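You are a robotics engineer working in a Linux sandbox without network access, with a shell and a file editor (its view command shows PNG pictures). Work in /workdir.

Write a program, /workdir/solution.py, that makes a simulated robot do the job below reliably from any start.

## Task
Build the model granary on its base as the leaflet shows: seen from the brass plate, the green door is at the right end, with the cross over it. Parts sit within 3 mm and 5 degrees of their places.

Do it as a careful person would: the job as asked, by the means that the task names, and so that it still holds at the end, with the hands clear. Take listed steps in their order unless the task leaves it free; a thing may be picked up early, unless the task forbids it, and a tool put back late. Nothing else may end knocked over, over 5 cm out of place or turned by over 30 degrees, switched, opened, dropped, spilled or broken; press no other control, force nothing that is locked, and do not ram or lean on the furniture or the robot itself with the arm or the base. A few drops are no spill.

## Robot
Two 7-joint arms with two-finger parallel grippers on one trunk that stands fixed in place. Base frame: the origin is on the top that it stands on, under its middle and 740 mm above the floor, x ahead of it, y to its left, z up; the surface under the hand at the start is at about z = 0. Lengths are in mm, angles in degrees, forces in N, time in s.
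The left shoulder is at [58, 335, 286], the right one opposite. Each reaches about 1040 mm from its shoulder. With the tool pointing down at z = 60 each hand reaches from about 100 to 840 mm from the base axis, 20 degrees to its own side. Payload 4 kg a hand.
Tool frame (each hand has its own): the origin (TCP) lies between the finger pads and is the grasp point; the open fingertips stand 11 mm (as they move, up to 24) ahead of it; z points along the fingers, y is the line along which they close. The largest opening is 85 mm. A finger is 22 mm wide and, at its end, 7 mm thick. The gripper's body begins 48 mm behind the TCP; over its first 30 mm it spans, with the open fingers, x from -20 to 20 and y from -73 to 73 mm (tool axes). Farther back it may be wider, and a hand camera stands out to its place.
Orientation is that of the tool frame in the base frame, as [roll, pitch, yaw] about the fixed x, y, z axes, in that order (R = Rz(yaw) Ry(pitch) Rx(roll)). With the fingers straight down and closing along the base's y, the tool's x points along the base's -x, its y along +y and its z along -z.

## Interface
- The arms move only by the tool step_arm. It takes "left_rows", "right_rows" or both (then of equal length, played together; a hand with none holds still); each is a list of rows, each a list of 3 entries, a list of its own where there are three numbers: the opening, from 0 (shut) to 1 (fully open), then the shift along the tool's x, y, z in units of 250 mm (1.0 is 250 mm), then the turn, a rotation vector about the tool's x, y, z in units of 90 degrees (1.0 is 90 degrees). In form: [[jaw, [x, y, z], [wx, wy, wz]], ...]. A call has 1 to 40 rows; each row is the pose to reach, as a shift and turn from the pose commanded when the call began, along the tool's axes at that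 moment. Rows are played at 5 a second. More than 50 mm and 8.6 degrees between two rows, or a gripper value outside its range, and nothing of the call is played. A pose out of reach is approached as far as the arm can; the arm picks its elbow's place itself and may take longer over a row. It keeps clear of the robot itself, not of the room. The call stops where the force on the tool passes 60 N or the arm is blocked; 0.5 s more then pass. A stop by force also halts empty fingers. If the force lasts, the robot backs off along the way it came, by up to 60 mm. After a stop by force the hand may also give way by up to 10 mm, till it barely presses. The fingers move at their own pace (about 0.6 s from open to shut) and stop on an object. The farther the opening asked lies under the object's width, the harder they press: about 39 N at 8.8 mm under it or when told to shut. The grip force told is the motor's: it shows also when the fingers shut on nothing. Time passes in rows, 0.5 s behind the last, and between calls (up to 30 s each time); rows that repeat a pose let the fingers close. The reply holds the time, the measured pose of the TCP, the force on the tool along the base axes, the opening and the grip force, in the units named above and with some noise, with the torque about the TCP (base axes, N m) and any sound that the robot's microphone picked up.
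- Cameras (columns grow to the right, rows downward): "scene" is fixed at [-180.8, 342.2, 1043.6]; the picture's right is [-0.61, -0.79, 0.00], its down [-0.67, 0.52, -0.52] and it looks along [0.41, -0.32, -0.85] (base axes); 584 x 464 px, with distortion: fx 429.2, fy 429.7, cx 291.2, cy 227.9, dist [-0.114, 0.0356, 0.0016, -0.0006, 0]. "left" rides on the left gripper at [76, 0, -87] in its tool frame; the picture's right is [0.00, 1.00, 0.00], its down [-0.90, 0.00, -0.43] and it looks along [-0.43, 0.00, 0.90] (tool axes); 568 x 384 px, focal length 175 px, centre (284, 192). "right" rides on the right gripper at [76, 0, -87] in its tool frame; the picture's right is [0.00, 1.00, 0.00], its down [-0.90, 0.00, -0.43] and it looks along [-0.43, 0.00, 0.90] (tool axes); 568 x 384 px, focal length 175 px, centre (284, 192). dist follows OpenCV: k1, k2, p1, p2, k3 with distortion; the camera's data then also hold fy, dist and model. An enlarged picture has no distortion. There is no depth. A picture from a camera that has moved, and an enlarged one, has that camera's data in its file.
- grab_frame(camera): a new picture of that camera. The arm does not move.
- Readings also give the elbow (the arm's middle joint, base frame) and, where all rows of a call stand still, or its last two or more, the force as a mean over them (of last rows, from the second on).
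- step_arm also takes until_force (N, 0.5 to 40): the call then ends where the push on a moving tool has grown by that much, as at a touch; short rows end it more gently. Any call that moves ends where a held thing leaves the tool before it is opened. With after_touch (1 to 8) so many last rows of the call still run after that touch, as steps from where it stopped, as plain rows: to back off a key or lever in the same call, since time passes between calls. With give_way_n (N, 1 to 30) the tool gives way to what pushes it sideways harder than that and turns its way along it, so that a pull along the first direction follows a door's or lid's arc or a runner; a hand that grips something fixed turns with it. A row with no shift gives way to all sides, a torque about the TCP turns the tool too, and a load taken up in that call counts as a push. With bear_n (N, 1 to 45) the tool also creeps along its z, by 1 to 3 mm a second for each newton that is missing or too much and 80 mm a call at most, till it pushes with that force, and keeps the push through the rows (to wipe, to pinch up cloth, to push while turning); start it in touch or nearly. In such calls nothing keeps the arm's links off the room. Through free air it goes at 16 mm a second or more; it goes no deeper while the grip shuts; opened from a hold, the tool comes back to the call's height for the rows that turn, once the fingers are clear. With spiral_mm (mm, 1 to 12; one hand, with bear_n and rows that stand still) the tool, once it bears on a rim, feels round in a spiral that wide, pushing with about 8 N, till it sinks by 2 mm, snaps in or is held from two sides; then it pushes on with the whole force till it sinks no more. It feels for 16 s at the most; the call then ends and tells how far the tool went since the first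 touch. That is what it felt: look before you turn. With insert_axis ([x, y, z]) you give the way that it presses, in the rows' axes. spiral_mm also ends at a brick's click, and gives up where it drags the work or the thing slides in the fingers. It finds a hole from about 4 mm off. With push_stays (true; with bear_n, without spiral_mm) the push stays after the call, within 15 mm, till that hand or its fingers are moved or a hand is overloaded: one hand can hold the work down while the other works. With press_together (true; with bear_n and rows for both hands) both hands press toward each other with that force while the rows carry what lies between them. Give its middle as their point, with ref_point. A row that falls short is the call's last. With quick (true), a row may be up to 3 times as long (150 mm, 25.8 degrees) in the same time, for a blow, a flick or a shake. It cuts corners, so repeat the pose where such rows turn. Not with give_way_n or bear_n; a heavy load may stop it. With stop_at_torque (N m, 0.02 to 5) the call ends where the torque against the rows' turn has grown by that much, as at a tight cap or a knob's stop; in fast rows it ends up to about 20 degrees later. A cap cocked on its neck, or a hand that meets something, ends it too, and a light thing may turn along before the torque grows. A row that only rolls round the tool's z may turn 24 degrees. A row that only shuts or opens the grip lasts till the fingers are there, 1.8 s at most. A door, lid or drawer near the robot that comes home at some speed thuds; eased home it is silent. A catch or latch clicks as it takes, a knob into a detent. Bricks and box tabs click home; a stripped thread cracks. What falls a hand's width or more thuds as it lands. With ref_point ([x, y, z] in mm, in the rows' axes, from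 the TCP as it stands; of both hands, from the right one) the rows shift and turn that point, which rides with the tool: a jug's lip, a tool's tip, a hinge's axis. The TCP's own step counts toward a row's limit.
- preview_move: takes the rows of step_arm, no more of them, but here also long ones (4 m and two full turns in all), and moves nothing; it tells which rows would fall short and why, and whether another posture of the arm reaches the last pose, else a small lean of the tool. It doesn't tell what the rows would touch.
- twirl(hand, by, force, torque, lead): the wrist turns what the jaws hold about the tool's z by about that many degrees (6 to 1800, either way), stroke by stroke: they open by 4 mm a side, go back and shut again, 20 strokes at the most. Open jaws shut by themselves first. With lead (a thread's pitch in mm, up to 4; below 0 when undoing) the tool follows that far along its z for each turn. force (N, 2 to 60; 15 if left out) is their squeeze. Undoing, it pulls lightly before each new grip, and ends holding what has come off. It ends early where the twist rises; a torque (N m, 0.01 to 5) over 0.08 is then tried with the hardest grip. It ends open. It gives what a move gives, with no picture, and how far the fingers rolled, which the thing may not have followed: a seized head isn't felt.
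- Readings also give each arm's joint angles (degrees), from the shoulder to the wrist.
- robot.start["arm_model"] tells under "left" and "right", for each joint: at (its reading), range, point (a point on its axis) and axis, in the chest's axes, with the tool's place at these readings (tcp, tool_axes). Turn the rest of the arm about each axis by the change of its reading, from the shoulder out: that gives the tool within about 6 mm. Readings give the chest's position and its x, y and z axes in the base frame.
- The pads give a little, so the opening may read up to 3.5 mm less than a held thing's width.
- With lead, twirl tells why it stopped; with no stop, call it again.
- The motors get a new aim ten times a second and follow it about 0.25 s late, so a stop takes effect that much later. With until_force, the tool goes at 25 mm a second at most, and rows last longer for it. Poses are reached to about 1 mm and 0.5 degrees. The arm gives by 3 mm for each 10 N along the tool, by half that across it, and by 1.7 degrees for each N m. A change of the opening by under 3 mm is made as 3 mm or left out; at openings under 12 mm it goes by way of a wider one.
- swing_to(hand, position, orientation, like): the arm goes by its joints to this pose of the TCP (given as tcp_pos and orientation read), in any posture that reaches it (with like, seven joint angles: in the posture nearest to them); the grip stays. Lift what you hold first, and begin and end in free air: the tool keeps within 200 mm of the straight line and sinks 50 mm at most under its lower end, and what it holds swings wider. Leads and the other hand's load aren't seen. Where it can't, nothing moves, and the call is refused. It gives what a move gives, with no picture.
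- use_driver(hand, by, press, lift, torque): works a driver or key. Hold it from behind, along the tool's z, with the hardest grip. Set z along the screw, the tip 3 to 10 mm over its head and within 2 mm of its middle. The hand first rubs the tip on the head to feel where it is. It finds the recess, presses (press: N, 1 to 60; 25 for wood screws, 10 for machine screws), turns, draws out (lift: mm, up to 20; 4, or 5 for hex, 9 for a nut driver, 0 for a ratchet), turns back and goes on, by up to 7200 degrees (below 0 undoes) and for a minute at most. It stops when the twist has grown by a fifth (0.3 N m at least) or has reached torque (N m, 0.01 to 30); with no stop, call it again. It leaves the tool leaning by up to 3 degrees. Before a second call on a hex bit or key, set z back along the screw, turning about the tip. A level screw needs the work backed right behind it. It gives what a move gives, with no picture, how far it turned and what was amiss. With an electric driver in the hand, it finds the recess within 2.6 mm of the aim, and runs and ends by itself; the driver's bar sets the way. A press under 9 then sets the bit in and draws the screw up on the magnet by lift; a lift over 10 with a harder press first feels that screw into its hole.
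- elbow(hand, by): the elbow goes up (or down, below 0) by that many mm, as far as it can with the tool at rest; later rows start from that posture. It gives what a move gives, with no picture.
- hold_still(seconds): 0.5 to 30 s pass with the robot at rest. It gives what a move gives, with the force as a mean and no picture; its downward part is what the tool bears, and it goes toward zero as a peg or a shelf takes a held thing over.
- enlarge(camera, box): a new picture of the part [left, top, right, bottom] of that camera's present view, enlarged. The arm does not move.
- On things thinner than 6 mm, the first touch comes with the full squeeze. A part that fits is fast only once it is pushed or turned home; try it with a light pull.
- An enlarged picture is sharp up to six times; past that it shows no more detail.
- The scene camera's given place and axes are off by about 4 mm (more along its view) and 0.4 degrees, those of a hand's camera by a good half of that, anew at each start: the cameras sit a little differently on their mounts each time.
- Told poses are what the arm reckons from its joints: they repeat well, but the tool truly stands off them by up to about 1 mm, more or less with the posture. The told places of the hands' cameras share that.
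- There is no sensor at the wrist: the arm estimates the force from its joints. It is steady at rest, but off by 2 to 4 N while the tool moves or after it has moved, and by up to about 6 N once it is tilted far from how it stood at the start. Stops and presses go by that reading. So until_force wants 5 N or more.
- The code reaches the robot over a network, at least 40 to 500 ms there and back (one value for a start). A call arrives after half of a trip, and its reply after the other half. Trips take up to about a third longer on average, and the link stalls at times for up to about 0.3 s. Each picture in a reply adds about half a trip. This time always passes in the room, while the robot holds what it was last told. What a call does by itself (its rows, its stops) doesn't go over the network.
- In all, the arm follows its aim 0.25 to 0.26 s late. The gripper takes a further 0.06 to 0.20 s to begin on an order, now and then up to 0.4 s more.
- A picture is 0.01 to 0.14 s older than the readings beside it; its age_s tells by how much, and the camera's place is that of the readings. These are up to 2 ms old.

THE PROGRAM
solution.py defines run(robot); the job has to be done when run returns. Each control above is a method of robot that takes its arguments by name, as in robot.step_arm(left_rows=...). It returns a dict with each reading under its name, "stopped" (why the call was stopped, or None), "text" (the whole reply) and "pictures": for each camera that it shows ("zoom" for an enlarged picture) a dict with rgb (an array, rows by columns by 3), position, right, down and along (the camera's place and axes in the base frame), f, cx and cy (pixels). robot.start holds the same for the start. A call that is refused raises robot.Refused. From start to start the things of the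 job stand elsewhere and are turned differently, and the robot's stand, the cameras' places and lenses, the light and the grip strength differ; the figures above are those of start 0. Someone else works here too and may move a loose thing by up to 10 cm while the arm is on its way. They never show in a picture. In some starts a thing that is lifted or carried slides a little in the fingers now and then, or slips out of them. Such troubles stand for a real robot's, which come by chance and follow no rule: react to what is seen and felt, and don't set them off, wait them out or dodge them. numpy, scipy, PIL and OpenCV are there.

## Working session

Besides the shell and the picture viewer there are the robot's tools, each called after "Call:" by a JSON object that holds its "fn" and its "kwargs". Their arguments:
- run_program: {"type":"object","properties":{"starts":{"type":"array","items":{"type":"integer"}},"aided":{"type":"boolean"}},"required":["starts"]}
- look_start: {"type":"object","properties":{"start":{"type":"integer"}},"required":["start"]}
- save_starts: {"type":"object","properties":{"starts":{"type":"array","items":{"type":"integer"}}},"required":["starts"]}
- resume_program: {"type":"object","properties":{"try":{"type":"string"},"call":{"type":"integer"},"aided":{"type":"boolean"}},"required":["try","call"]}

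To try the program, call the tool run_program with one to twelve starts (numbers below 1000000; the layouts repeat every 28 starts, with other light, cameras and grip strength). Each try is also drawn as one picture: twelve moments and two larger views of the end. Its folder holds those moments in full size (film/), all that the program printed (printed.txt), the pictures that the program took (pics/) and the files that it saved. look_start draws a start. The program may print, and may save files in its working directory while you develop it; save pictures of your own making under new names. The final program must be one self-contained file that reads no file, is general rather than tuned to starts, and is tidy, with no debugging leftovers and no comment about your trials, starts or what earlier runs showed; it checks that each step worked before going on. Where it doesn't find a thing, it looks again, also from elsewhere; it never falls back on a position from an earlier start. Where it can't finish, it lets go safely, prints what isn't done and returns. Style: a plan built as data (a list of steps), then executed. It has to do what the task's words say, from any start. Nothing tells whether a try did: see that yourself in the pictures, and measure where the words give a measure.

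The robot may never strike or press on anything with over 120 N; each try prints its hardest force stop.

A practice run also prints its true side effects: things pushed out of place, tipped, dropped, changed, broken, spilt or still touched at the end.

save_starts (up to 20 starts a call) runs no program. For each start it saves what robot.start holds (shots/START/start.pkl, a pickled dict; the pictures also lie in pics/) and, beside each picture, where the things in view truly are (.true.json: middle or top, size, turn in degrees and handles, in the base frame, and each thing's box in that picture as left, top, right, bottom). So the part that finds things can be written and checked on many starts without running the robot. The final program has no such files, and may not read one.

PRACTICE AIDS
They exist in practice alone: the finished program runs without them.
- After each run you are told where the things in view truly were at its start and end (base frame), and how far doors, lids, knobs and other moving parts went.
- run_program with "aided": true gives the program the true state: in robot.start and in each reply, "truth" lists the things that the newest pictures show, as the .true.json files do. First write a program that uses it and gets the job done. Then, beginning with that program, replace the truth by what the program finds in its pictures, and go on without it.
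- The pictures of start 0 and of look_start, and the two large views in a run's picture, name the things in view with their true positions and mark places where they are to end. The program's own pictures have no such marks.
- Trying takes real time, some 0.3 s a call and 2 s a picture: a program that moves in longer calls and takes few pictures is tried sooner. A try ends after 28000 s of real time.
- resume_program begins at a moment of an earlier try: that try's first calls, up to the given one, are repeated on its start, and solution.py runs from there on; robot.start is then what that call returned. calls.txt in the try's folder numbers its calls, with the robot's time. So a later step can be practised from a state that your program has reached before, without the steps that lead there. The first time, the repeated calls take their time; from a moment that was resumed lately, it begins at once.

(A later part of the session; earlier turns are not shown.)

```bash
cd /workdir && cat src/a_geom.py src/b_grip.py src/c_parts.py
```

```text
"""Build the model granary on its base, as its leaflet shows.

The hand cameras survey the table, and every thing is found by matching its known shape.  Each part
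is then measured, picked up, measured again in the hand beside its seat, lowered by feel and checked.
Lengths are in mm and angles in degrees; a pose is a 4 x 4 matrix in the robot's base frame.
"""
import itertools
from collections import namedtuple

import cv2
import numpy as np
from scipy import ndimage
from scipy.spatial import ConvexHull
from scipy.spatial.transform import Rotation

UP = np.array([0.0, 0.0, 1.0])


class Trouble(Exception):
    """A step did not work."""


# ---------------------------------------------------------------- poses

def shift(x=0.0, y=0.0, z=0.0):
    pose = np.eye(4)
    pose[:3, 3] = x, y, z
    return pose


def turn(x=0.0, y=0.0, z=0.0):
    """The pose turned by a rotation vector."""
    pose = np.eye(4)
    pose[:3, :3] = Rotation.from_rotvec([x, y, z], degrees=True).as_matrix()
    return pose


def inverse(pose):
    back = np.eye(4)
    back[:3, :3] = pose[:3, :3].T
    back[:3, 3] = -pose[:3, 3] @ pose[:3, :3]
    return back


def carry(pose, points):
    return np.asarray(points, float) @ pose[:3, :3].T + pose[:3, 3]


def nudge(pose, move):
    """The pose shifted by move[:3] and turned about its own origin by move[3:], in base axes."""
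    moved = turn(*move[3:]) @ pose
    moved[:3, 3] = pose[:3, 3] + move[:3]
    return moved


def offset(start, end):
    """The move that nudges one pose into another."""
    spin = Rotation.from_matrix(end[:3, :3] @ start[:3, :3].T).as_rotvec(degrees=True)
    return np.concatenate([end[:3, 3] - start[:3, 3], spin])


def apart(start, end):
    """Distance and angle between two poses."""
    move = offset(start, end)
    return np.linalg.norm(move[:3]), np.linalg.norm(move[3:])


def unit(vectors):
    return vectors / (np.linalg.norm(vectors, axis=-1, keepdims=True) + 1e-12)


def bearing(vector):
    return np.degrees(np.arctan2(vector[1], vector[0]))


def wrap(angle):
    return (angle + 180.0) % 360.0 - 180.0


# ---------------------------------------------------------------- shapes

def box(x, y, z):
    """Corners of a box; each extent is a pair of bounds or a centred width."""
    spans = [span if np.ndim(span) else (-span / 2, span / 2) for span in (x, y, z)]
    return np.array(list(itertools.product(*spans)), float)


def oblong(width, depth, z, x=0.0, y=0.0):
    return np.array([[x + a * width / 2, y + b * depth / 2, z] for a, b in ((-1, -1), (1, -1), (1, 1), (-1, 1))])


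def circle(diameter, z, x=0.0, y=0.0, sides=24):
    angles = np.arange(sides) * 2 * np.pi / sides
    return np.column_stack([x + diameter / 2 * np.cos(angles), y + diameter / 2 * np.sin(angles), np.full(sides, z)])


def loft(*outlines):
    return np.vstack(outlines)


def slab(x, profile):
    """A (y, z) profile drawn out along x."""
    return np.array([[end, y, z] for end in x for y, z in profile], float)


def mirrored(points, axis):
    return points * np.where(np.arange(3) == axis, -1, 1)


class Solid:
    """A convex piece, as its face planes and the edges between them."""

    def __init__(self, corners):
        hull = ConvexHull(corners)
        self.corners = hull.points[hull.vertices]
        self.planes = np.unique(hull.equations.round(5) + 0.0, axis=0)
        self.centre = (self.corners.min(0) + self.corners.max(0)) / 2
        self.radius = np.linalg.norm(self.corners - self.centre, axis=1).max()
        self.triangles = hull.points[hull.simplices]
        self.edges = []
        for face, others in enumerate(hull.neighbors):
            for k, other in enumerate(others):
                normals = hull.equations[[face, other], :3]
                if other > face and normals[0] @ normals[1] < 0.99999:
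                    self.edges.append([*hull.points[np.delete(hull.simplices[face], k)], *normals])
        self.edges = np.array(self.edges)

    def distance(self, points):
        """At most the distance to the surface; below zero inside."""
        return (points @ self.planes[:, :3].T + self.planes[:, 3]).max(-1)

    def blocks(self, eye, points):
        """Which of the points this piece hides from the eye."""
        start = self.planes[:, :3] @ eye + self.planes[:, 3] + 0.15
        slope = (points - eye) @ self.planes[:, :3].T
        reach = -start / np.where(np.abs(slope) < 1e-9, 1e-9, slope)
        enter = np.where(slope <= -1e-9, reach, 0.0).max(1)
        leave = np.where(slope > -1e-9, reach, 1.0).min(1)
        return np.maximum(enter, 0.0) < np.minimum(leave, 1.0)


class Shape:
    """Convex pieces, and marks: outlines of holes and panels, each with the normal of its face."""

    def __init__(self, pieces, marks=()):
        self.solids = [Solid(piece) for piece in pieces]
        self.corners = np.vstack([solid.corners for solid in self.solids])
        self.centre = (self.corners.min(0) + self.corners.max(0)) / 2
        self.radius = np.linalg.norm(self.corners - self.centre, axis=1).max()
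        edges = [edge for solid in self.solids for edge in solid.edges]
        edges += [[a, b, normal, normal] for outline, normal in marks for a, b in zip(outline, np.roll(outline, 1, 0))]
        self.edges = np.array(edges, float)
        self._skins = {}

    def distance(self, points):
        return np.min([solid.distance(points) for solid in self.solids], axis=0)

    def skin(self, spacing):
        """Points spread over the surface."""
        if spacing not in self._skins:
            points = []
            for a, b, c in np.vstack([solid.triangles for solid in self.solids]):
                steps = int(np.ceil(max(np.linalg.norm(side) for side in (b - a, c - a, c - b)) * 2 / spacing))
                i, j = np.triu_indices(steps + 1)
                points.append(a + np.outer(i, b - a) / steps + np.outer(steps - j, c - a) / steps)
            points = np.vstack([self.corners] + points)
            first = np.unique(np.round(points / spacing), axis=0, return_index=True)[1]
            self._skins[spacing] = points[np.union1d(first, np.arange(len(self.corners)))]
        return self._skins[spacing]


Body = namedtuple("Body", "shape pose")


def strut(start, end, diameter):
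    """A round bar between two points."""
    across = unit(np.cross(end - start, [0.1, 0.2, 1.0]))
    ring = circle(diameter, 0.0, sides=8)[:, :2] @ [across, np.cross(unit(end - start), across)]
    return loft(start + ring, end + ring)


def hidden(eye, points, bodies):
    """Which of the points the bodies hide from the eye."""
    covered = np.zeros(len(points), bool)
    rays = unit(points - eye)
    for shape, pose in bodies:
        near = np.linalg.norm(np.cross(rays, carry(pose, shape.centre) - eye), axis=1) < shape.radius
        near &= ~covered
        if near.any():
            back = inverse(pose)
            local_eye, local = carry(back, eye), carry(back, points[near])
            covered[near] = np.any([solid.blocks(local_eye, local) for solid in shape.solids], axis=0)
    return covered


def clearance(points, bodies, enough):
    """How near the points come to the bodies, if that is less than enough."""
    least = enough
    for shape, pose in bodies:
        near = np.linalg.norm(points - carry(pose, shape.centre), axis=1) < shape.radius + least
        if near.any():
            local = carry(inverse(pose), points[near])
            for solid in shape.solids:
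                close = local[np.linalg.norm(local - solid.centre, axis=1) < solid.radius + least]
                if len(close):
                    least = min(least, solid.distance(close).min())
    return least


# ---------------------------------------------------------------- the gripper

OPENING = 85.0
WRIST = 309.5
_grippers = {}


def fingertip(width):
    """How far the fingertips stand ahead of the TCP at an opening."""
    return 24.2 - 57.15 + np.sqrt(57.15 ** 2 - (width / 2 - 5.3) ** 2)


def gripper(width):
    """The hand's shape at an opening, as (fingers, everything behind them)."""
    width = round(2 * width) / 2
    if width not in _grippers:
        y, z = width / 2, fingertip(width)
        finger = [box(22, (y, y + 7.5), (z - 37.5, z)), box(16, (y + 7.5, y + 14.5), (z - 40, z - 7))]
        linkage = slab((-19.5, 19.5), [(y + 1, z - 39), (y + 17, z - 38), (y + 34, z - 47), (73, -70), (70, -96), (8, -80)])
        hand = [linkage, mirrored(linkage, 1), box(40, 84, (-95, -47)),
                loft(circle(80, -85, sides=10), circle(80, -230, sides=10)),
                loft(circle(80, -230, sides=10), circle(110, -300, sides=10), circle(100, -360, sides=10)),
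                box((-57, -30), 34, (-123, -81)), box((35, 80), 96, (-176, -135))]
        _grippers[width] = Shape(finger + [mirrored(piece, 1) for piece in finger]), Shape(hand)
    return _grippers[width]


CAMERA_CASE = Shape([box((38, 98), 28, (-125, -80))])


# ---------------------------------------------------------------- the kit

Grip = namedtuple("Grip", "point heading width depths")


class Kind:
    """A sort of thing: its shape and paint, how many turns about z look alike, and where fingers can take it."""

    def __init__(self, name, shape, paint, turns, grips=(), rests=(), cargo=()):
        self.name, self.shape, self.paint, self.grips, self.cargo = name, shape, paint, grips, cargo
        self.symmetries = [turn(z=360.0 * k / turns) for k in range(turns)]
        self.rests = [shift(z=-carry(rest, shape.corners)[:, 2].min()) @ rest for rest in (np.eye(4), *rests)]


def gable_shape(panels):
    slope = 28.0 / 47.0
    inner = [(-34.5, 0), (34.5, 0), (34.5, 94 - 34.5 * slope), (0, 94), (-34.5, 94 - 34.5 * slope)]
    rib = box((-8, -2.7), (41.75, 47), (0, 66.5))
    pieces = [slab((-2.7, 8), [(-47, 0), (47, 0), (47, 66), (0, 94), (-47, 66)]), slab((-8, -2.7), inner),
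              rib, mirrored(rib, 1), box(9.4, 40, (-10, 0))]
    marks = [(np.array([[8.3, y, z] for y, z in ((left, low), (right, low), (right, high), (left, high))]), np.eye(3)[0])
             for left, right, low, high in panels]
    return Shape(pieces, marks)


def finial_shape(*top):
    return Shape([box(7.9, 11.9, (0, 10.4)), box(16.1, 16.1, (10.4, 18.5)), *top])


SOCKETS = [(x, y) for x in (-78.0, 0.0, 78.0) for y in (-29.1, 29.1)]
ENDS = (103.8, -103.8)
ROOF_SLOPE = slab((-121.4, 121.4), [(0, 40.25), (60.2, 4.65), (58.1, 0), (0, 34.6)])
BALL = loft(*(circle(8.2 * np.cos(a), 50.2 + 4.1 * np.sin(a), sides=12) for a in np.radians(range(-75, 76, 30))))

BASE = Kind("base", Shape([box(270, 140, (0, 22)), box(70, (-70.5, -70), (4, 19))],
                          [(oblong(15, 15, 22, x, y), UP) for x, y in SOCKETS]), "grey", 1)
PILLAR = Kind("pillar", Shape([box(13.5, 13.5, (0, 10.6)), loft(oblong(23.1, 23.1, 10.6), oblong(17.3, 17.3, 56)),
                               loft(circle(5.9, 56, sides=12), circle(5.9, 74, sides=12), circle(2.9, 77, sides=12))]),
              "grey", 4, [Grip((0, 0, 44), 0, 20.0, (14, 7))], [turn(y=angle) for angle in (93.65, 50, 120)])
CAPSTONE = Kind("capstone", Shape([loft(circle(41.5, 0), circle(41.9, 7.55), circle(7.3, 10.5))], [(circle(7.3, 10.55, sides=12), UP)]),
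                "grey", 24, [Grip((0, 0, 4.4), 0, 41.5, (3.2, 2.2))])
FLOOR = Kind("floor", Shape([box(232, 100, (0, 12)), box(47, 25, (12, 36.5))],
                            [(circle(8.2, 12, x, y, 12), UP) for x, y in SOCKETS] + [(oblong(10.4, 41, 12, x), UP) for x in ENDS]),
             "grey", 2, [Grip((0, 0, 24), 90, 25.0, (10, 6))])
GABLE_GRIPS = [Grip((0, 0, 72), 0, 16.0, (14,)), Grip((0, 22, 62), 0, 16.0, (12,)), Grip((0, -22, 62), 0, 16.0, (12,))]
DOOR_GABLE = Kind("door gable", gable_shape([(-18, 18, 3.5, 59)]), "grey", 1, GABLE_GRIPS)
PLAIN_GABLE = Kind("plain gable", gable_shape([]), "grey", 1, GABLE_GRIPS)
WALL = Kind("wall", Shape([box(199.3, 6.1, (0, 64.5))]), "red", 2, [Grip((0, 0, 54), 90, 6.1, (14,))])
ROOF = Kind("roof", Shape([ROOF_SLOPE, mirrored(ROOF_SLOPE, 1), box(186.5, 13.8, (35, 51.2))]
                          + [box((x - 10.4, x + 10.4), 20.85, (35, 57.25)) for x in ENDS],
                          [(oblong(8.95, 12.9, 57.25, x), UP) for x in ENDS]), "red", 2, [Grip((0, 0, 45), 90, 13.8, (5, 3))])
CROSS = Kind("cross", finial_shape(box(7.85, 7.8, (18.5, 60.1)), box(7.85, 34, (40.2, 47.1))),
             "grey", 2, [Grip((0, 0, 45), 0, 7.85, (12, 4))], [turn(y=95)])
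PINNACLE = Kind("pinnacle", finial_shape(loft(oblong(16.2, 16.2, 18.5), oblong(5.3, 5.3, 47.7)), BALL),
                "grey", 2, [Grip((0, 0, 17), 0, 16.1, (5,)), Grip((0, 0, 17), 90, 16.1, (5,))], [turn(y=97), turn(x=97)])
GABLE_RACK = Kind("gable rack", Shape([box(210, 70, (0, 16.6))], [(oblong(9, 13, 16.6, x), UP) for x in (-82, 82)]), "wood", 2,
                  cargo=[(PLAIN_GABLE, turn(z=yaw) @ shift(28, 0, 16.6)) for yaw in (0, 180)])
WALL_RACK = Kind("wall rack", Shape([box(221.3, 70.6, (0, 16.4))]), "wood", 2, cargo=[(WALL, shift(0, y, 6.7)) for y in (-20, 20)])
TRAY = Kind("tray", Shape([box(149.5, 93, (0, 16.4))]), "wood", 2)
LEAFLET = Kind("leaflet", Shape([slab((-212.5, 212.5), [(-95, 0), (95, 0), (0, 283)])]), "grey", 2)
MAST = Shape([loft(circle(96, 0, sides=12), circle(96, 100, sides=12)), box((-110, 84), 70, (98, 125)),
              loft(circle(46, 125, sides=8), circle(46, 700, -60, sides=8))])


class Thing:
    """One thing on the table, where it was last seen."""

    def __init__(self, kind, pose):
        self.kind, self.shape, self.pose = kind, kind.shape, pose

    @property
    def body(self):
        return Body(self.shape, self.pose)
```

```bash
cd /workdir && cat src/d_fit.py src/e_table.py src/f_arm.py
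```

```text
# ---------------------------------------------------------------- pictures and fitting shapes to them

class View:
    """A picture with its camera's pose (x right, y down, z ahead) and whatever of the robot is in the way."""

    def __init__(self, picture, mount=np.eye(4), screens=()):
        self.rgb, self.focus = picture["rgb"], picture["f"]
        self.centre = np.array([picture["cx"], picture["cy"]]) - 0.5
        self.size = np.array(self.rgb.shape[1::-1])
        self.lens = np.array([[self.focus, 0.0, self.centre[0]], [0.0, self.focus, self.centre[1]], [0.0, 0.0, 1.0]])
        if "dist" in picture:
            self.rgb = cv2.undistort(self.rgb, self.lens, np.array(picture["dist"]))
        self.told = np.eye(4)
        self.told[:3] = np.column_stack([picture[key] for key in ("right", "down", "along", "position")])
        self.remount(mount)
        self.screens = list(screens)
        self.tint = self.paints = self._smooth = None

    def remount(self, mount):
        self.pose = self.told @ mount
        self.eye = self.pose[:3, 3]

    def project(self, points):
        local = (points - self.eye) @ self.pose[:3, :3]
        return self.centre + self.focus * local[..., :2] / np.maximum(local[..., 2:], 1e-3)

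    def shows(self, pixels, margin=0):
        return ((pixels >= margin) & (pixels <= self.size - 1 - margin)).all(-1)

    def silhouette(self, bodies):
        """The pixels that the bodies cover."""
        mask = np.zeros(self.size[::-1], np.uint8)
        for shape, pose in bodies:
            middle = (carry(pose, shape.centre) - self.eye) @ self.pose[:3, :3]
            slack = shape.radius * np.hypot(self.focus, self.size.max() + np.abs(self.centre).max())
            if np.any(np.abs(self.focus * middle[:2] + (self.centre - self.size / 2) * middle[2]) > self.size / 2 * middle[2] + slack):
                continue
            for solid in shape.solids:
                ends = carry(pose, solid.edges[:, :2])
                depth = (ends - self.eye) @ self.pose[:3, 2] - 15.0
                ends, depth = ends[depth.max(1) > 0], depth[depth.max(1) > 0]
                if len(ends):
                    behind = np.minimum(depth, 0.0) / np.minimum(depth - depth[:, ::-1], -1e-9)
                    pixels = self.project(ends + behind[..., None] * (ends[:, ::-1] - ends)).reshape(-1, 2)
                    cv2.fillConvexPoly(mask, cv2.convexHull(np.round(pixels * 4).astype(np.int32)), 1, shift=2)
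        return mask > 0

    def colours(self, pixels):
        if self._smooth is None:
            self._smooth = cv2.GaussianBlur(self.rgb.astype(np.float32), (0, 0), 0.7)
        flat = pixels.reshape(len(pixels), -1, 2).astype(np.float32)
        found = cv2.remap(self._smooth, flat, None, cv2.INTER_LINEAR, borderMode=cv2.BORDER_REPLICATE)
        return found.reshape(pixels.shape[:-1] + (3,))


Trace = namedtuple("Trace", "points pixels normals levers contrast scale")
Fit = namedtuple("Fit", "pose support count")


def edge_points(body, view, others, pitch):
    """Points on those edges of a body that the view shows, and the stretch of edge that each stands for."""
    shape, pose = body
    ends, normals = carry(pose, shape.edges[:, :2]), shape.edges[:, 2:] @ pose[:3, :3].T
    facing = np.einsum("ekj,ej->ek", normals, unit(view.eye - ends.mean(1)))
    sharp = np.einsum("ej,ej->e", normals[:, 0], normals[:, 1])
    sharp = (sharp < 0.8) | (sharp > 0.99999)
    ends = ends[(facing.max(1) > 0.08) & sharp | (facing.max(1) > 0) & (facing.min(1) <= 0) & ~sharp]
    ends = ends[((ends - view.eye) @ view.pose[:3, 2] > 20).all(1)]
    lengths = np.linalg.norm(np.diff(view.project(ends), axis=1)[:, 0], axis=1)
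    counts = np.where(lengths > 1.0, np.clip(np.round(lengths / pitch), 1, 300), 0).astype(int)
    edge = np.repeat(np.arange(len(ends)), counts)
    stretch = (ends[edge, 1] - ends[edge, 0]) / counts[edge, None]
    points = ends[edge, 0] + stretch * (np.arange(len(edge)) - (np.cumsum(counts) - counts)[edge] + 0.5)[:, None]
    keep = view.shows(view.project(points), 3)
    keep[keep] = ~hidden(view.eye, points[keep], [body, *others, *view.screens])
    return points[keep], stretch[keep]


def trace(body, view, others, reach, pitch):
    """The contrast across a body's edges, out to reach pixels, and how a move of the body shifts each edge."""
    points, stretch = edge_points(body, view, others, pitch)
    if not len(points):
        return None
    pixels = view.project(points)
    along = view.project(points + stretch / 2) - view.project(points - stretch / 2)
    normals = unit(along) @ np.array([[0.0, 1.0], [-1.0, 0.0]])
    across = np.arange(-reach - 1, reach + 2)[:, None, None] * normals[:, None, None]
    strips = pixels[:, None, None] + across + np.linspace(-0.4, 0.4, 5)[:, None] * along[:, None, None]
    profile = view.colours(strips).mean(2)
    contrast = np.linalg.norm(profile[:, 2:] - profile[:, :-2], axis=2) / (0.02 * profile[:, 1:-1].mean(2) + 2.0)
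    pull = np.stack([((view.project(points + 0.01 * axis) - pixels) * normals).sum(1) / 0.01 for axis in np.eye(3)], 1)
    levers = np.hstack([pull, np.radians(np.cross(points - body.pose[:3, 3], pull))])
    return Trace(points, pixels, normals, levers, contrast, np.linalg.norm(pull, axis=1))


def traces(body, views, others, reach, pitch=7.0):
    found = [one for one in (trace(body, view, others, reach, pitch) for view in views) if one]
    return Trace(*map(np.concatenate, zip(*found))) if found else None


def edginess(contrast):
    """From 0 for grain to 1 for a plain edge."""
    return contrast ** 2 / (contrast ** 2 + 9.0)


def nearest_edges(found):
    """For each point, the offset in pixels of the edge that suits it best, and how plain that edge is."""
    contrast = found.contrast
    reach = contrast.shape[1] // 2
    before, middle, after = contrast[:, :-2], contrast[:, 1:-1], contrast[:, 2:]
    offsets = np.arange(1 - reach, reach)
    merit = np.where((middle >= before) & (middle > after), edginess(middle), 0.0)
    rows, best = np.arange(len(merit)), (merit * np.exp(-(offsets / reach) ** 2 * 1.5)).argmax(1)
    before, middle, after = before[rows, best], middle[rows, best], after[rows, best]
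    fraction = np.clip((after - before) / np.maximum(2 * (2 * middle - before - after), 1e-6), -0.5, 0.5)
    return offsets[best] + fraction, merit[rows, best]


def search(body, views, others, axes):
    """The best pose within the moves spanned by the columns of axes, by random trials on a blurred edge score."""
    dice = np.random.default_rng(0)
    pose = body.pose
    for share in (1.0, 0.35):
        probe = traces(Body(body.shape, pose), views, others, 1, 14.0)
        if probe is None:
            break
        reach = int(np.clip(np.percentile(np.abs(probe.levers @ axes).sum(1), 80) * share, 4, 90))
        found = traces(Body(body.shape, pose), views, others, reach, max(7.0, len(probe.points) / 25.0))
        merit = edginess(found.contrast)
        merit = merit * (found.contrast >= ndimage.maximum_filter1d(found.contrast, 3, axis=1))
        merit = ndimage.maximum_filter1d(merit, 1 + 2 * (reach // 20), axis=1)
        merit = np.pad(ndimage.gaussian_filter1d(merit, 0.6 + reach / 25, axis=1), ((0, 0), (1, 1)))
        levers = (found.levers @ axes).astype(np.float32)
        rows = np.arange(len(merit)) * merit.shape[1]
        trials = dice.uniform(-share, share, (4000, axes.shape[1]))
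        trials[0] = 0.0
        for spread in (0.12, 0.05, 0.02, 0.0):
            places = np.clip(trials.astype(np.float32) @ levers.T + (reach + 1.5), 0, 2 * reach + 2).astype(int)
            scores = merit.ravel()[places + rows].mean(1) * (1.0 - 0.05 * (trials ** 2).mean(1))
            best = trials[np.argsort(-scores)[:20]]
            trials = np.vstack([best, best.repeat(40, 0) + dice.normal(0, spread * share, (800, axes.shape[1]))])
        pose = nudge(pose, axes @ best[0])
    return pose


def solve(levers, offsets, merit, strayed, tolerance):
    """The step that takes up most of the offsets, heeding neither stray ones nor moves that they leave open."""
    step = np.zeros(len(strayed))
    for _ in range(6):
        weighted = levers.T * merit / (1.0 + ((offsets - levers @ step) / tolerance) ** 2) ** 2 / 4.0
        step = np.linalg.solve(weighted @ levers + np.eye(len(step)), weighted @ offsets - strayed)
    return step


def settle(body, views, others, axes, prior):
    """The pose that lays the body's edges on the nearest ones in the views, staying loosely near the prior."""
    pose, support, count = body.pose, 0.0, 0
    for reach in (6, 4, 3):
        found = traces(Body(body.shape, pose), views, others, reach)
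        if found is None:
            return Fit(pose, 0.0, 0)
        offsets, merit = nearest_edges(found)
        levers = found.levers @ axes
        strayed = np.linalg.lstsq(axes, offset(prior, pose), rcond=None)[0]
        step = solve(levers, offsets, merit, strayed, reach / 4)
        pose = nudge(pose, axes @ step)
        support, count = np.mean(merit * np.exp(-((offsets - levers @ step) / 1.5) ** 2)), len(merit)
    return Fit(pose, support, count)


def freedom(slack, frame=np.eye(4)):
    """Moves of the given sizes along and about a frame's axes, as columns; a size of zero leaves one out."""
    return (np.kron(np.eye(2), frame[:3, :3]) * slack)[:, np.array(slack) > 0]


def fit(body, views, others, wide, fine):
    """Search for a body within the wide moves, then settle it with the fine ones."""
    pose = body.pose if wide is None else search(body, views, others, wide)
    return settle(Body(body.shape, pose), views, others, fine, pose)


def calibrate(views, bodies):
    """How one camera sits on its mount, from its views of bodies that stand on the table."""
    poses, mount = [body.pose for body in bodies], np.zeros(6)
    sliding = freedom((3.0, 3.0, 0.0, 0.0, 0.0, 2.0))
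    slack = np.array([2.0, 2.0, 3.0, 0.25, 0.25, 0.25])
    for reach in (6, 4, 3):
        placed = [Body(body.shape, pose) for body, pose in zip(bodies, poses)]
        levers, offsets, merits = [np.zeros((0, 6 + 3 * len(bodies)))], [[]], [[]]
        for view, (k, body) in itertools.product(views, enumerate(placed)):
            found = trace(body, view, placed[:k] + placed[k + 1:], reach, 14.0)
            if found:
                pull, rows = found.levers[:, :3], np.zeros((len(found.points), levers[0].shape[1]))
                rows[:, :6] = -np.hstack([pull, np.radians(np.cross(found.points - view.eye, pull))]) @ freedom(slack, view.pose)
                rows[:, 6 + 3 * k:9 + 3 * k] = found.levers @ sliding
                for collected, values in zip((levers, offsets, merits), (rows, *nearest_edges(found))):
                    collected.append(values)
        strayed = np.concatenate([mount / slack, np.zeros(3 * len(bodies))])
        step = solve(*map(np.concatenate, (levers, offsets, merits)), strayed, reach / 4)
        mount = mount + step[:6] * slack
        poses = [nudge(pose, sliding @ move) for pose, move in zip(poses, step[6:].reshape(-1, 3))]
        for view in views:
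            view.remount(nudge(np.eye(4), mount))
    return nudge(np.eye(4), mount)


# ---------------------------------------------------------------- the table top

class Grid:
    """Square cells over a part of the table, as the pixels of a map: x along its rows, y down its columns."""

    def __init__(self, low, high, cell):
        self.low, self.cell = np.array(low, float), cell
        self.size = tuple(int(count) for count in np.ceil((np.array(high) - low) / cell))
        self.points = np.stack(np.meshgrid(*map(np.arange, self.size)), -1) * cell + self.low

    def rectify(self, view, image, level):
        """The view's image laid on the plane at that height; zero where it shows nothing."""
        plane = np.array([[self.cell, 0, self.low[0]], [0, self.cell, self.low[1]], [0, 0, level], [0, 0, 1]])
        mapping = view.lens @ inverse(view.pose)[:3] @ plane
        flat = cv2.warpPerspective(image, mapping, self.size, flags=cv2.INTER_LINEAR | cv2.WARP_INVERSE_MAP)
        flat[np.add.outer(mapping[2, 1] * np.arange(self.size[1]), mapping[2, 0] * np.arange(self.size[0])) < -mapping[2, 2]] = 0
        return flat


def tints(view):
    """How much greener than red, and than blue, each pixel is."""
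    logs = np.log(cv2.GaussianBlur(view.rgb.astype(np.float32), (0, 0), 0.8) + 6.0)
    return logs[..., 1] - logs[..., 0], logs[..., 1] - logs[..., 2]


def table_tint(views):
    """The tints of the green table top in one camera's views."""
    red, blue = np.concatenate([np.reshape(tints(view), (2, -1)) for view in views], axis=1)
    counts, bounds = np.histogram(red, 40, (0.1, 0.5))
    green = np.abs(red - bounds[ndimage.gaussian_filter1d(counts, 2.0, mode="constant").argmax()]) < 0.05
    return np.median(red[green]), np.median(blue[green])


def table_outline(views):
    """The corners of the rectangle round all the table top that the views show."""
    grid = Grid((-1000, -1600), (1800, 1600), 8.0)
    green = np.zeros(grid.size[::-1], bool)
    for view in views:
        mask = ndimage.binary_opening(tints(view)[0] > table_tint([view])[0] - 0.09, iterations=2)
        green |= grid.rectify(view, mask.astype(np.float32), 0.0) > 0.5
    labels, count = ndimage.label(ndimage.binary_closing(ndimage.binary_opening(green, iterations=2), iterations=5))
    if not count:
        raise Trouble("the table is not in view")
    points = grid.points[labels == 1 + np.bincount(labels.ravel())[1:].argmax()]
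    return cv2.boxPoints(cv2.minAreaRect(points.astype(np.float32))).astype(float)


# ---------------------------------------------------------------- one arm

DOWN = np.diag([-1.0, 1.0, -1.0, 1.0])
LENS = np.array([[0.0, -0.902, -0.4317, 75.3], [1.0, 0.0, 0.0, 0.0], [0.0, -0.4317, 0.902, -87.1], [0.0, 0.0, 0.0, 1.0]])
UPPER_ARM, FOREARM, FULL_REACH = 421.0, 314.5, 728.0


def between(start, end, step):
    """Poses along the straight way from one pose to another, the last included."""
    move = offset(start, end)
    count = int(max(1, np.ceil(np.linalg.norm(move[:3]) / step), np.ceil(np.linalg.norm(move[3:]) / 7.0)))
    return [nudge(start, move * k / count) for k in range(1, count + 1)]


class Arm:
    """Moves one hand, and takes its pictures."""

    def __init__(self, robot, name):
        self.robot, self.name = robot, name
        model = robot.start["arm_model"][name]
        self.shoulder = np.array([*model["point"][0][:2], model["point"][1][2]]) + robot.start["chest position"]
        self.side = np.sign(self.shoulder[1])
        self.column = Shape([loft(*(circle(98, z, *self.shoulder[:2], 12) for z in (0, 335)))])
        self.mount = np.eye(4)
        self.tint = self.load = self.held = None
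        self.read(robot.start)
        self.aim, self.jaw = self.pose, min(self.width, OPENING)

    def read(self, reply):
        self.pose = shift(*reply[self.name + "_tcp_pos"])
        self.pose[:3, :3] = Rotation.from_euler("xyz", reply[self.name + "_orientation"], degrees=True).as_matrix()
        self.width = reply[self.name + "_gripper_width"]
        self.squeeze = reply[self.name + "_finger_force"]
        self.force = np.array(reply[self.name + "_ft_force"])
        self.joints = np.array(reply[self.name + "_joint angles"])
        self.elbow = np.array(reply[self.name + "_elbow"])

    def rows(self, poses):
        rows, spin = [], np.zeros(3)
        for pose in poses:
            move = offset(np.eye(4), inverse(self.aim) @ pose)
            spin = min((move[3:] + 360.0 * k * unit(move[3:]) for k in (0, -1, 1)), key=lambda s: np.linalg.norm(s - spin))
            rows.append([self.jaw / OPENING, (move[:3] / 250).tolist(), (spin / 90).tolist()])
        return {self.name + "_rows": rows}

    def can_follow(self, poses):
        """Whether the robot's own preview finds the poses in reach and clear of itself."""
        try:
            reply = self.robot.preview_move(**self.rows(poses))
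        except self.robot.Refused:
            return False
        return not any("short" in key for key in reply)

    def follow(self, poses, **options):
        """Play the poses as rows; returns why the arm stopped early, if it did."""
        while poses:
            count = next((k for k, pose in enumerate(poses[:40]) if apart(self.aim, pose)[1] > 120.0), 40)
            part, poses = poses[:count], poses[count:]
            reply = self.robot.step_arm(**self.rows(part), **options)
            self.read(reply)
            distance, angle = apart(self.pose, part[-1])
            if reply["stopped"] or distance > 4.0 or angle > 2.0:
                self.aim = self.pose
                return reply["stopped"] or "fell short"
            self.aim = part[-1]
        return None

    def move(self, goal, step=40.0, **options):
        return self.follow(between(self.aim, goal, step), **options)

    def set_jaw(self, width):
        self.jaw = float(np.clip(width, 0.0, OPENING))
        self.follow([self.aim])

    def raise_elbow(self):
        """Bring the elbow back over the line from shoulder to wrist."""
        try:
            self.read(self.robot.elbow(hand=self.name, by=150.0))
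        except self.robot.Refused:
            return
        self.aim = self.pose

    def polar(self, pose):
        """A pose about the shoulder: radius, azimuth, height, the tool's lean (two) and its spin from mid range."""
        reach = pose[:2, 3] - self.shoulder[:2]
        local = turn(z=-bearing(reach)) @ pose
        axis = np.cross(-UP, local[:3, 2])
        lean = unit(axis) * np.degrees(np.arctan2(np.linalg.norm(axis), -local[2, 2]))
        spin = bearing((turn(*-lean) @ local)[:3, 0])
        return np.array([np.linalg.norm(reach), bearing(reach), pose[2, 3], lean[0], lean[1], spin])

    def cartesian(self, polar):
        radius, azimuth, height, lean_x, lean_y, spin = polar
        foot = shift(*self.shoulder[:2]) @ turn(z=azimuth) @ shift(radius, 0.0, height)
        return foot @ turn(lean_x, lean_y) @ turn(z=spin + 180.0) @ DOWN

    def polar_now(self):
        polar = self.polar(self.aim)
        wound = -self.side * (self.joints[6] + self.joints[4] * np.cos(np.radians(self.joints[5])))
        polar[5] = wound + wrap(polar[5] - wound)
        return polar

    def arc(self, start, end):
        """Poses from one polar pose to another, the last included."""
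        change = end - start
        length = np.linalg.norm([change[0], np.radians(change[1]) * max(start[0], end[0]), change[2]])
        angle = np.linalg.norm(change[3:5]) + abs(change[5] + change[1]) + 0.3 * abs(change[1])
        count = int(np.ceil(max(length / 42.0, angle / 7.5)))
        return [self.cartesian(start + change * k / count) for k in range(1, count + 1)]

    def raised(self, polar, height):
        """The polar pose at another height, drawn in as far as the arm's reach asks."""
        polar = np.array([polar[0], polar[1], height, *polar[3:]])
        while polar[0] > 400.0 and np.linalg.norm(carry(self.cartesian(polar), -WRIST * UP) - self.shoulder) > FULL_REACH - 3.0:
            polar[0] -= 5.0
        return polar

    def postures(self, poses):
        """For tool poses: how awkward the best posture is (0 is easy, infinite is none), and where its elbow lies."""
        poses = np.asarray(poses)[:, None]
        tool = poses[..., :3, 2]
        reach = poses[..., :3, 3] - WRIST * tool - self.shoulder
        span = np.linalg.norm(reach, axis=-1, keepdims=True)
        ahead = reach / span
        side = unit(np.cross(UP, ahead))
        out = np.minimum((span ** 2 + UPPER_ARM ** 2 - FOREARM ** 2) / (2 * span), UPPER_ARM - 0.1)
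        swivel = np.radians(np.arange(-60.0, 61.0, 10.0))[:, None]
        elbow = out * ahead + np.sqrt(UPPER_ARM ** 2 - out ** 2) * (np.cos(swivel) * np.cross(ahead, side) + np.sin(swivel) * side)
        fore = unit(reach - elbow)
        hinge, wrist = unit(np.cross(elbow, fore)), unit(np.cross(fore, tool))
        cosines = [(hinge * wrist).sum(-1), (fore * tool).sum(-1), -(wrist * poses[..., :3, 1]).sum(-1)]
        roll, bend, spin = np.degrees(np.arccos(np.clip(cosines, -1, 1)))
        span = span[..., 0]
        cost = (swivel[:, 0] / 1.2) ** 2 + (roll / 120.0) ** 2
        for excess in ((20.0 - bend) / 15.0, (bend - 100.0) / 12.0, (spin - 135.0) / 25.0, (span - 700.0) / 28.0, (275.0 - span) / 23.0):
            cost += np.maximum(excess, 0.0) ** 2
        cost[(roll > 160.0) | (bend > 113.0) | (spin > 168.0) | (span < 252.0) | (span > FULL_REACH)] = np.inf
        return cost.min(1), self.shoulder + elbow[np.arange(len(cost)), cost.argmin(1)]

    def links(self, pose, elbow):
        """The arm from the table to the wrist."""
        pieces = [self.column.corners, strut(self.shoulder, elbow, 120), strut(elbow, carry(pose, -WRIST * UP), 110)]
        return Body(Shape(pieces), np.eye(4))

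    def hand(self, pose, width):
        """The gripper at a pose, with what it holds."""
        bodies = [Body(shape, pose) for shape in gripper(width)]
        return bodies + ([Body(self.load.shape, pose @ self.held)] if self.load else [])

    def view_from(self, pose):
        """A blank view with the tool at a pose, to tell what it would show."""
        axes = dict(zip(("right", "down", "along", "position"), (pose @ LENS)[:3].T))
        blank = dict(axes, rgb=np.zeros((384, 568, 3), np.uint8), f=175.3, cx=284.0, cy=192.0)
        return View(blank, self.mount, self.hand(pose, self.width))

    def enlarge(self, box_):
        picture = self.robot.enlarge(camera=self.name, box=[float(side) for side in box_])["pictures"]["zoom"]
        view = View(picture, self.mount, self.hand(self.pose, self.width)[:2])
        view.tint = self.tint
        return view

    def photograph(self, points):
        """A picture enlarged as far as it can be with the points in it."""
        whole = self.view_from(self.pose)
        pixels = np.clip(whole.project(points), 0, whole.size)
        half = whole.size / 2 * np.clip((np.ptp(pixels, axis=0) / whole.size).max(), 1 / 6, 1.0)
        middle = np.clip((pixels.min(0) + pixels.max(0)) / 2, half, whole.size - half)
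        return self.enlarge([*(middle - half), *(middle + half)])
```

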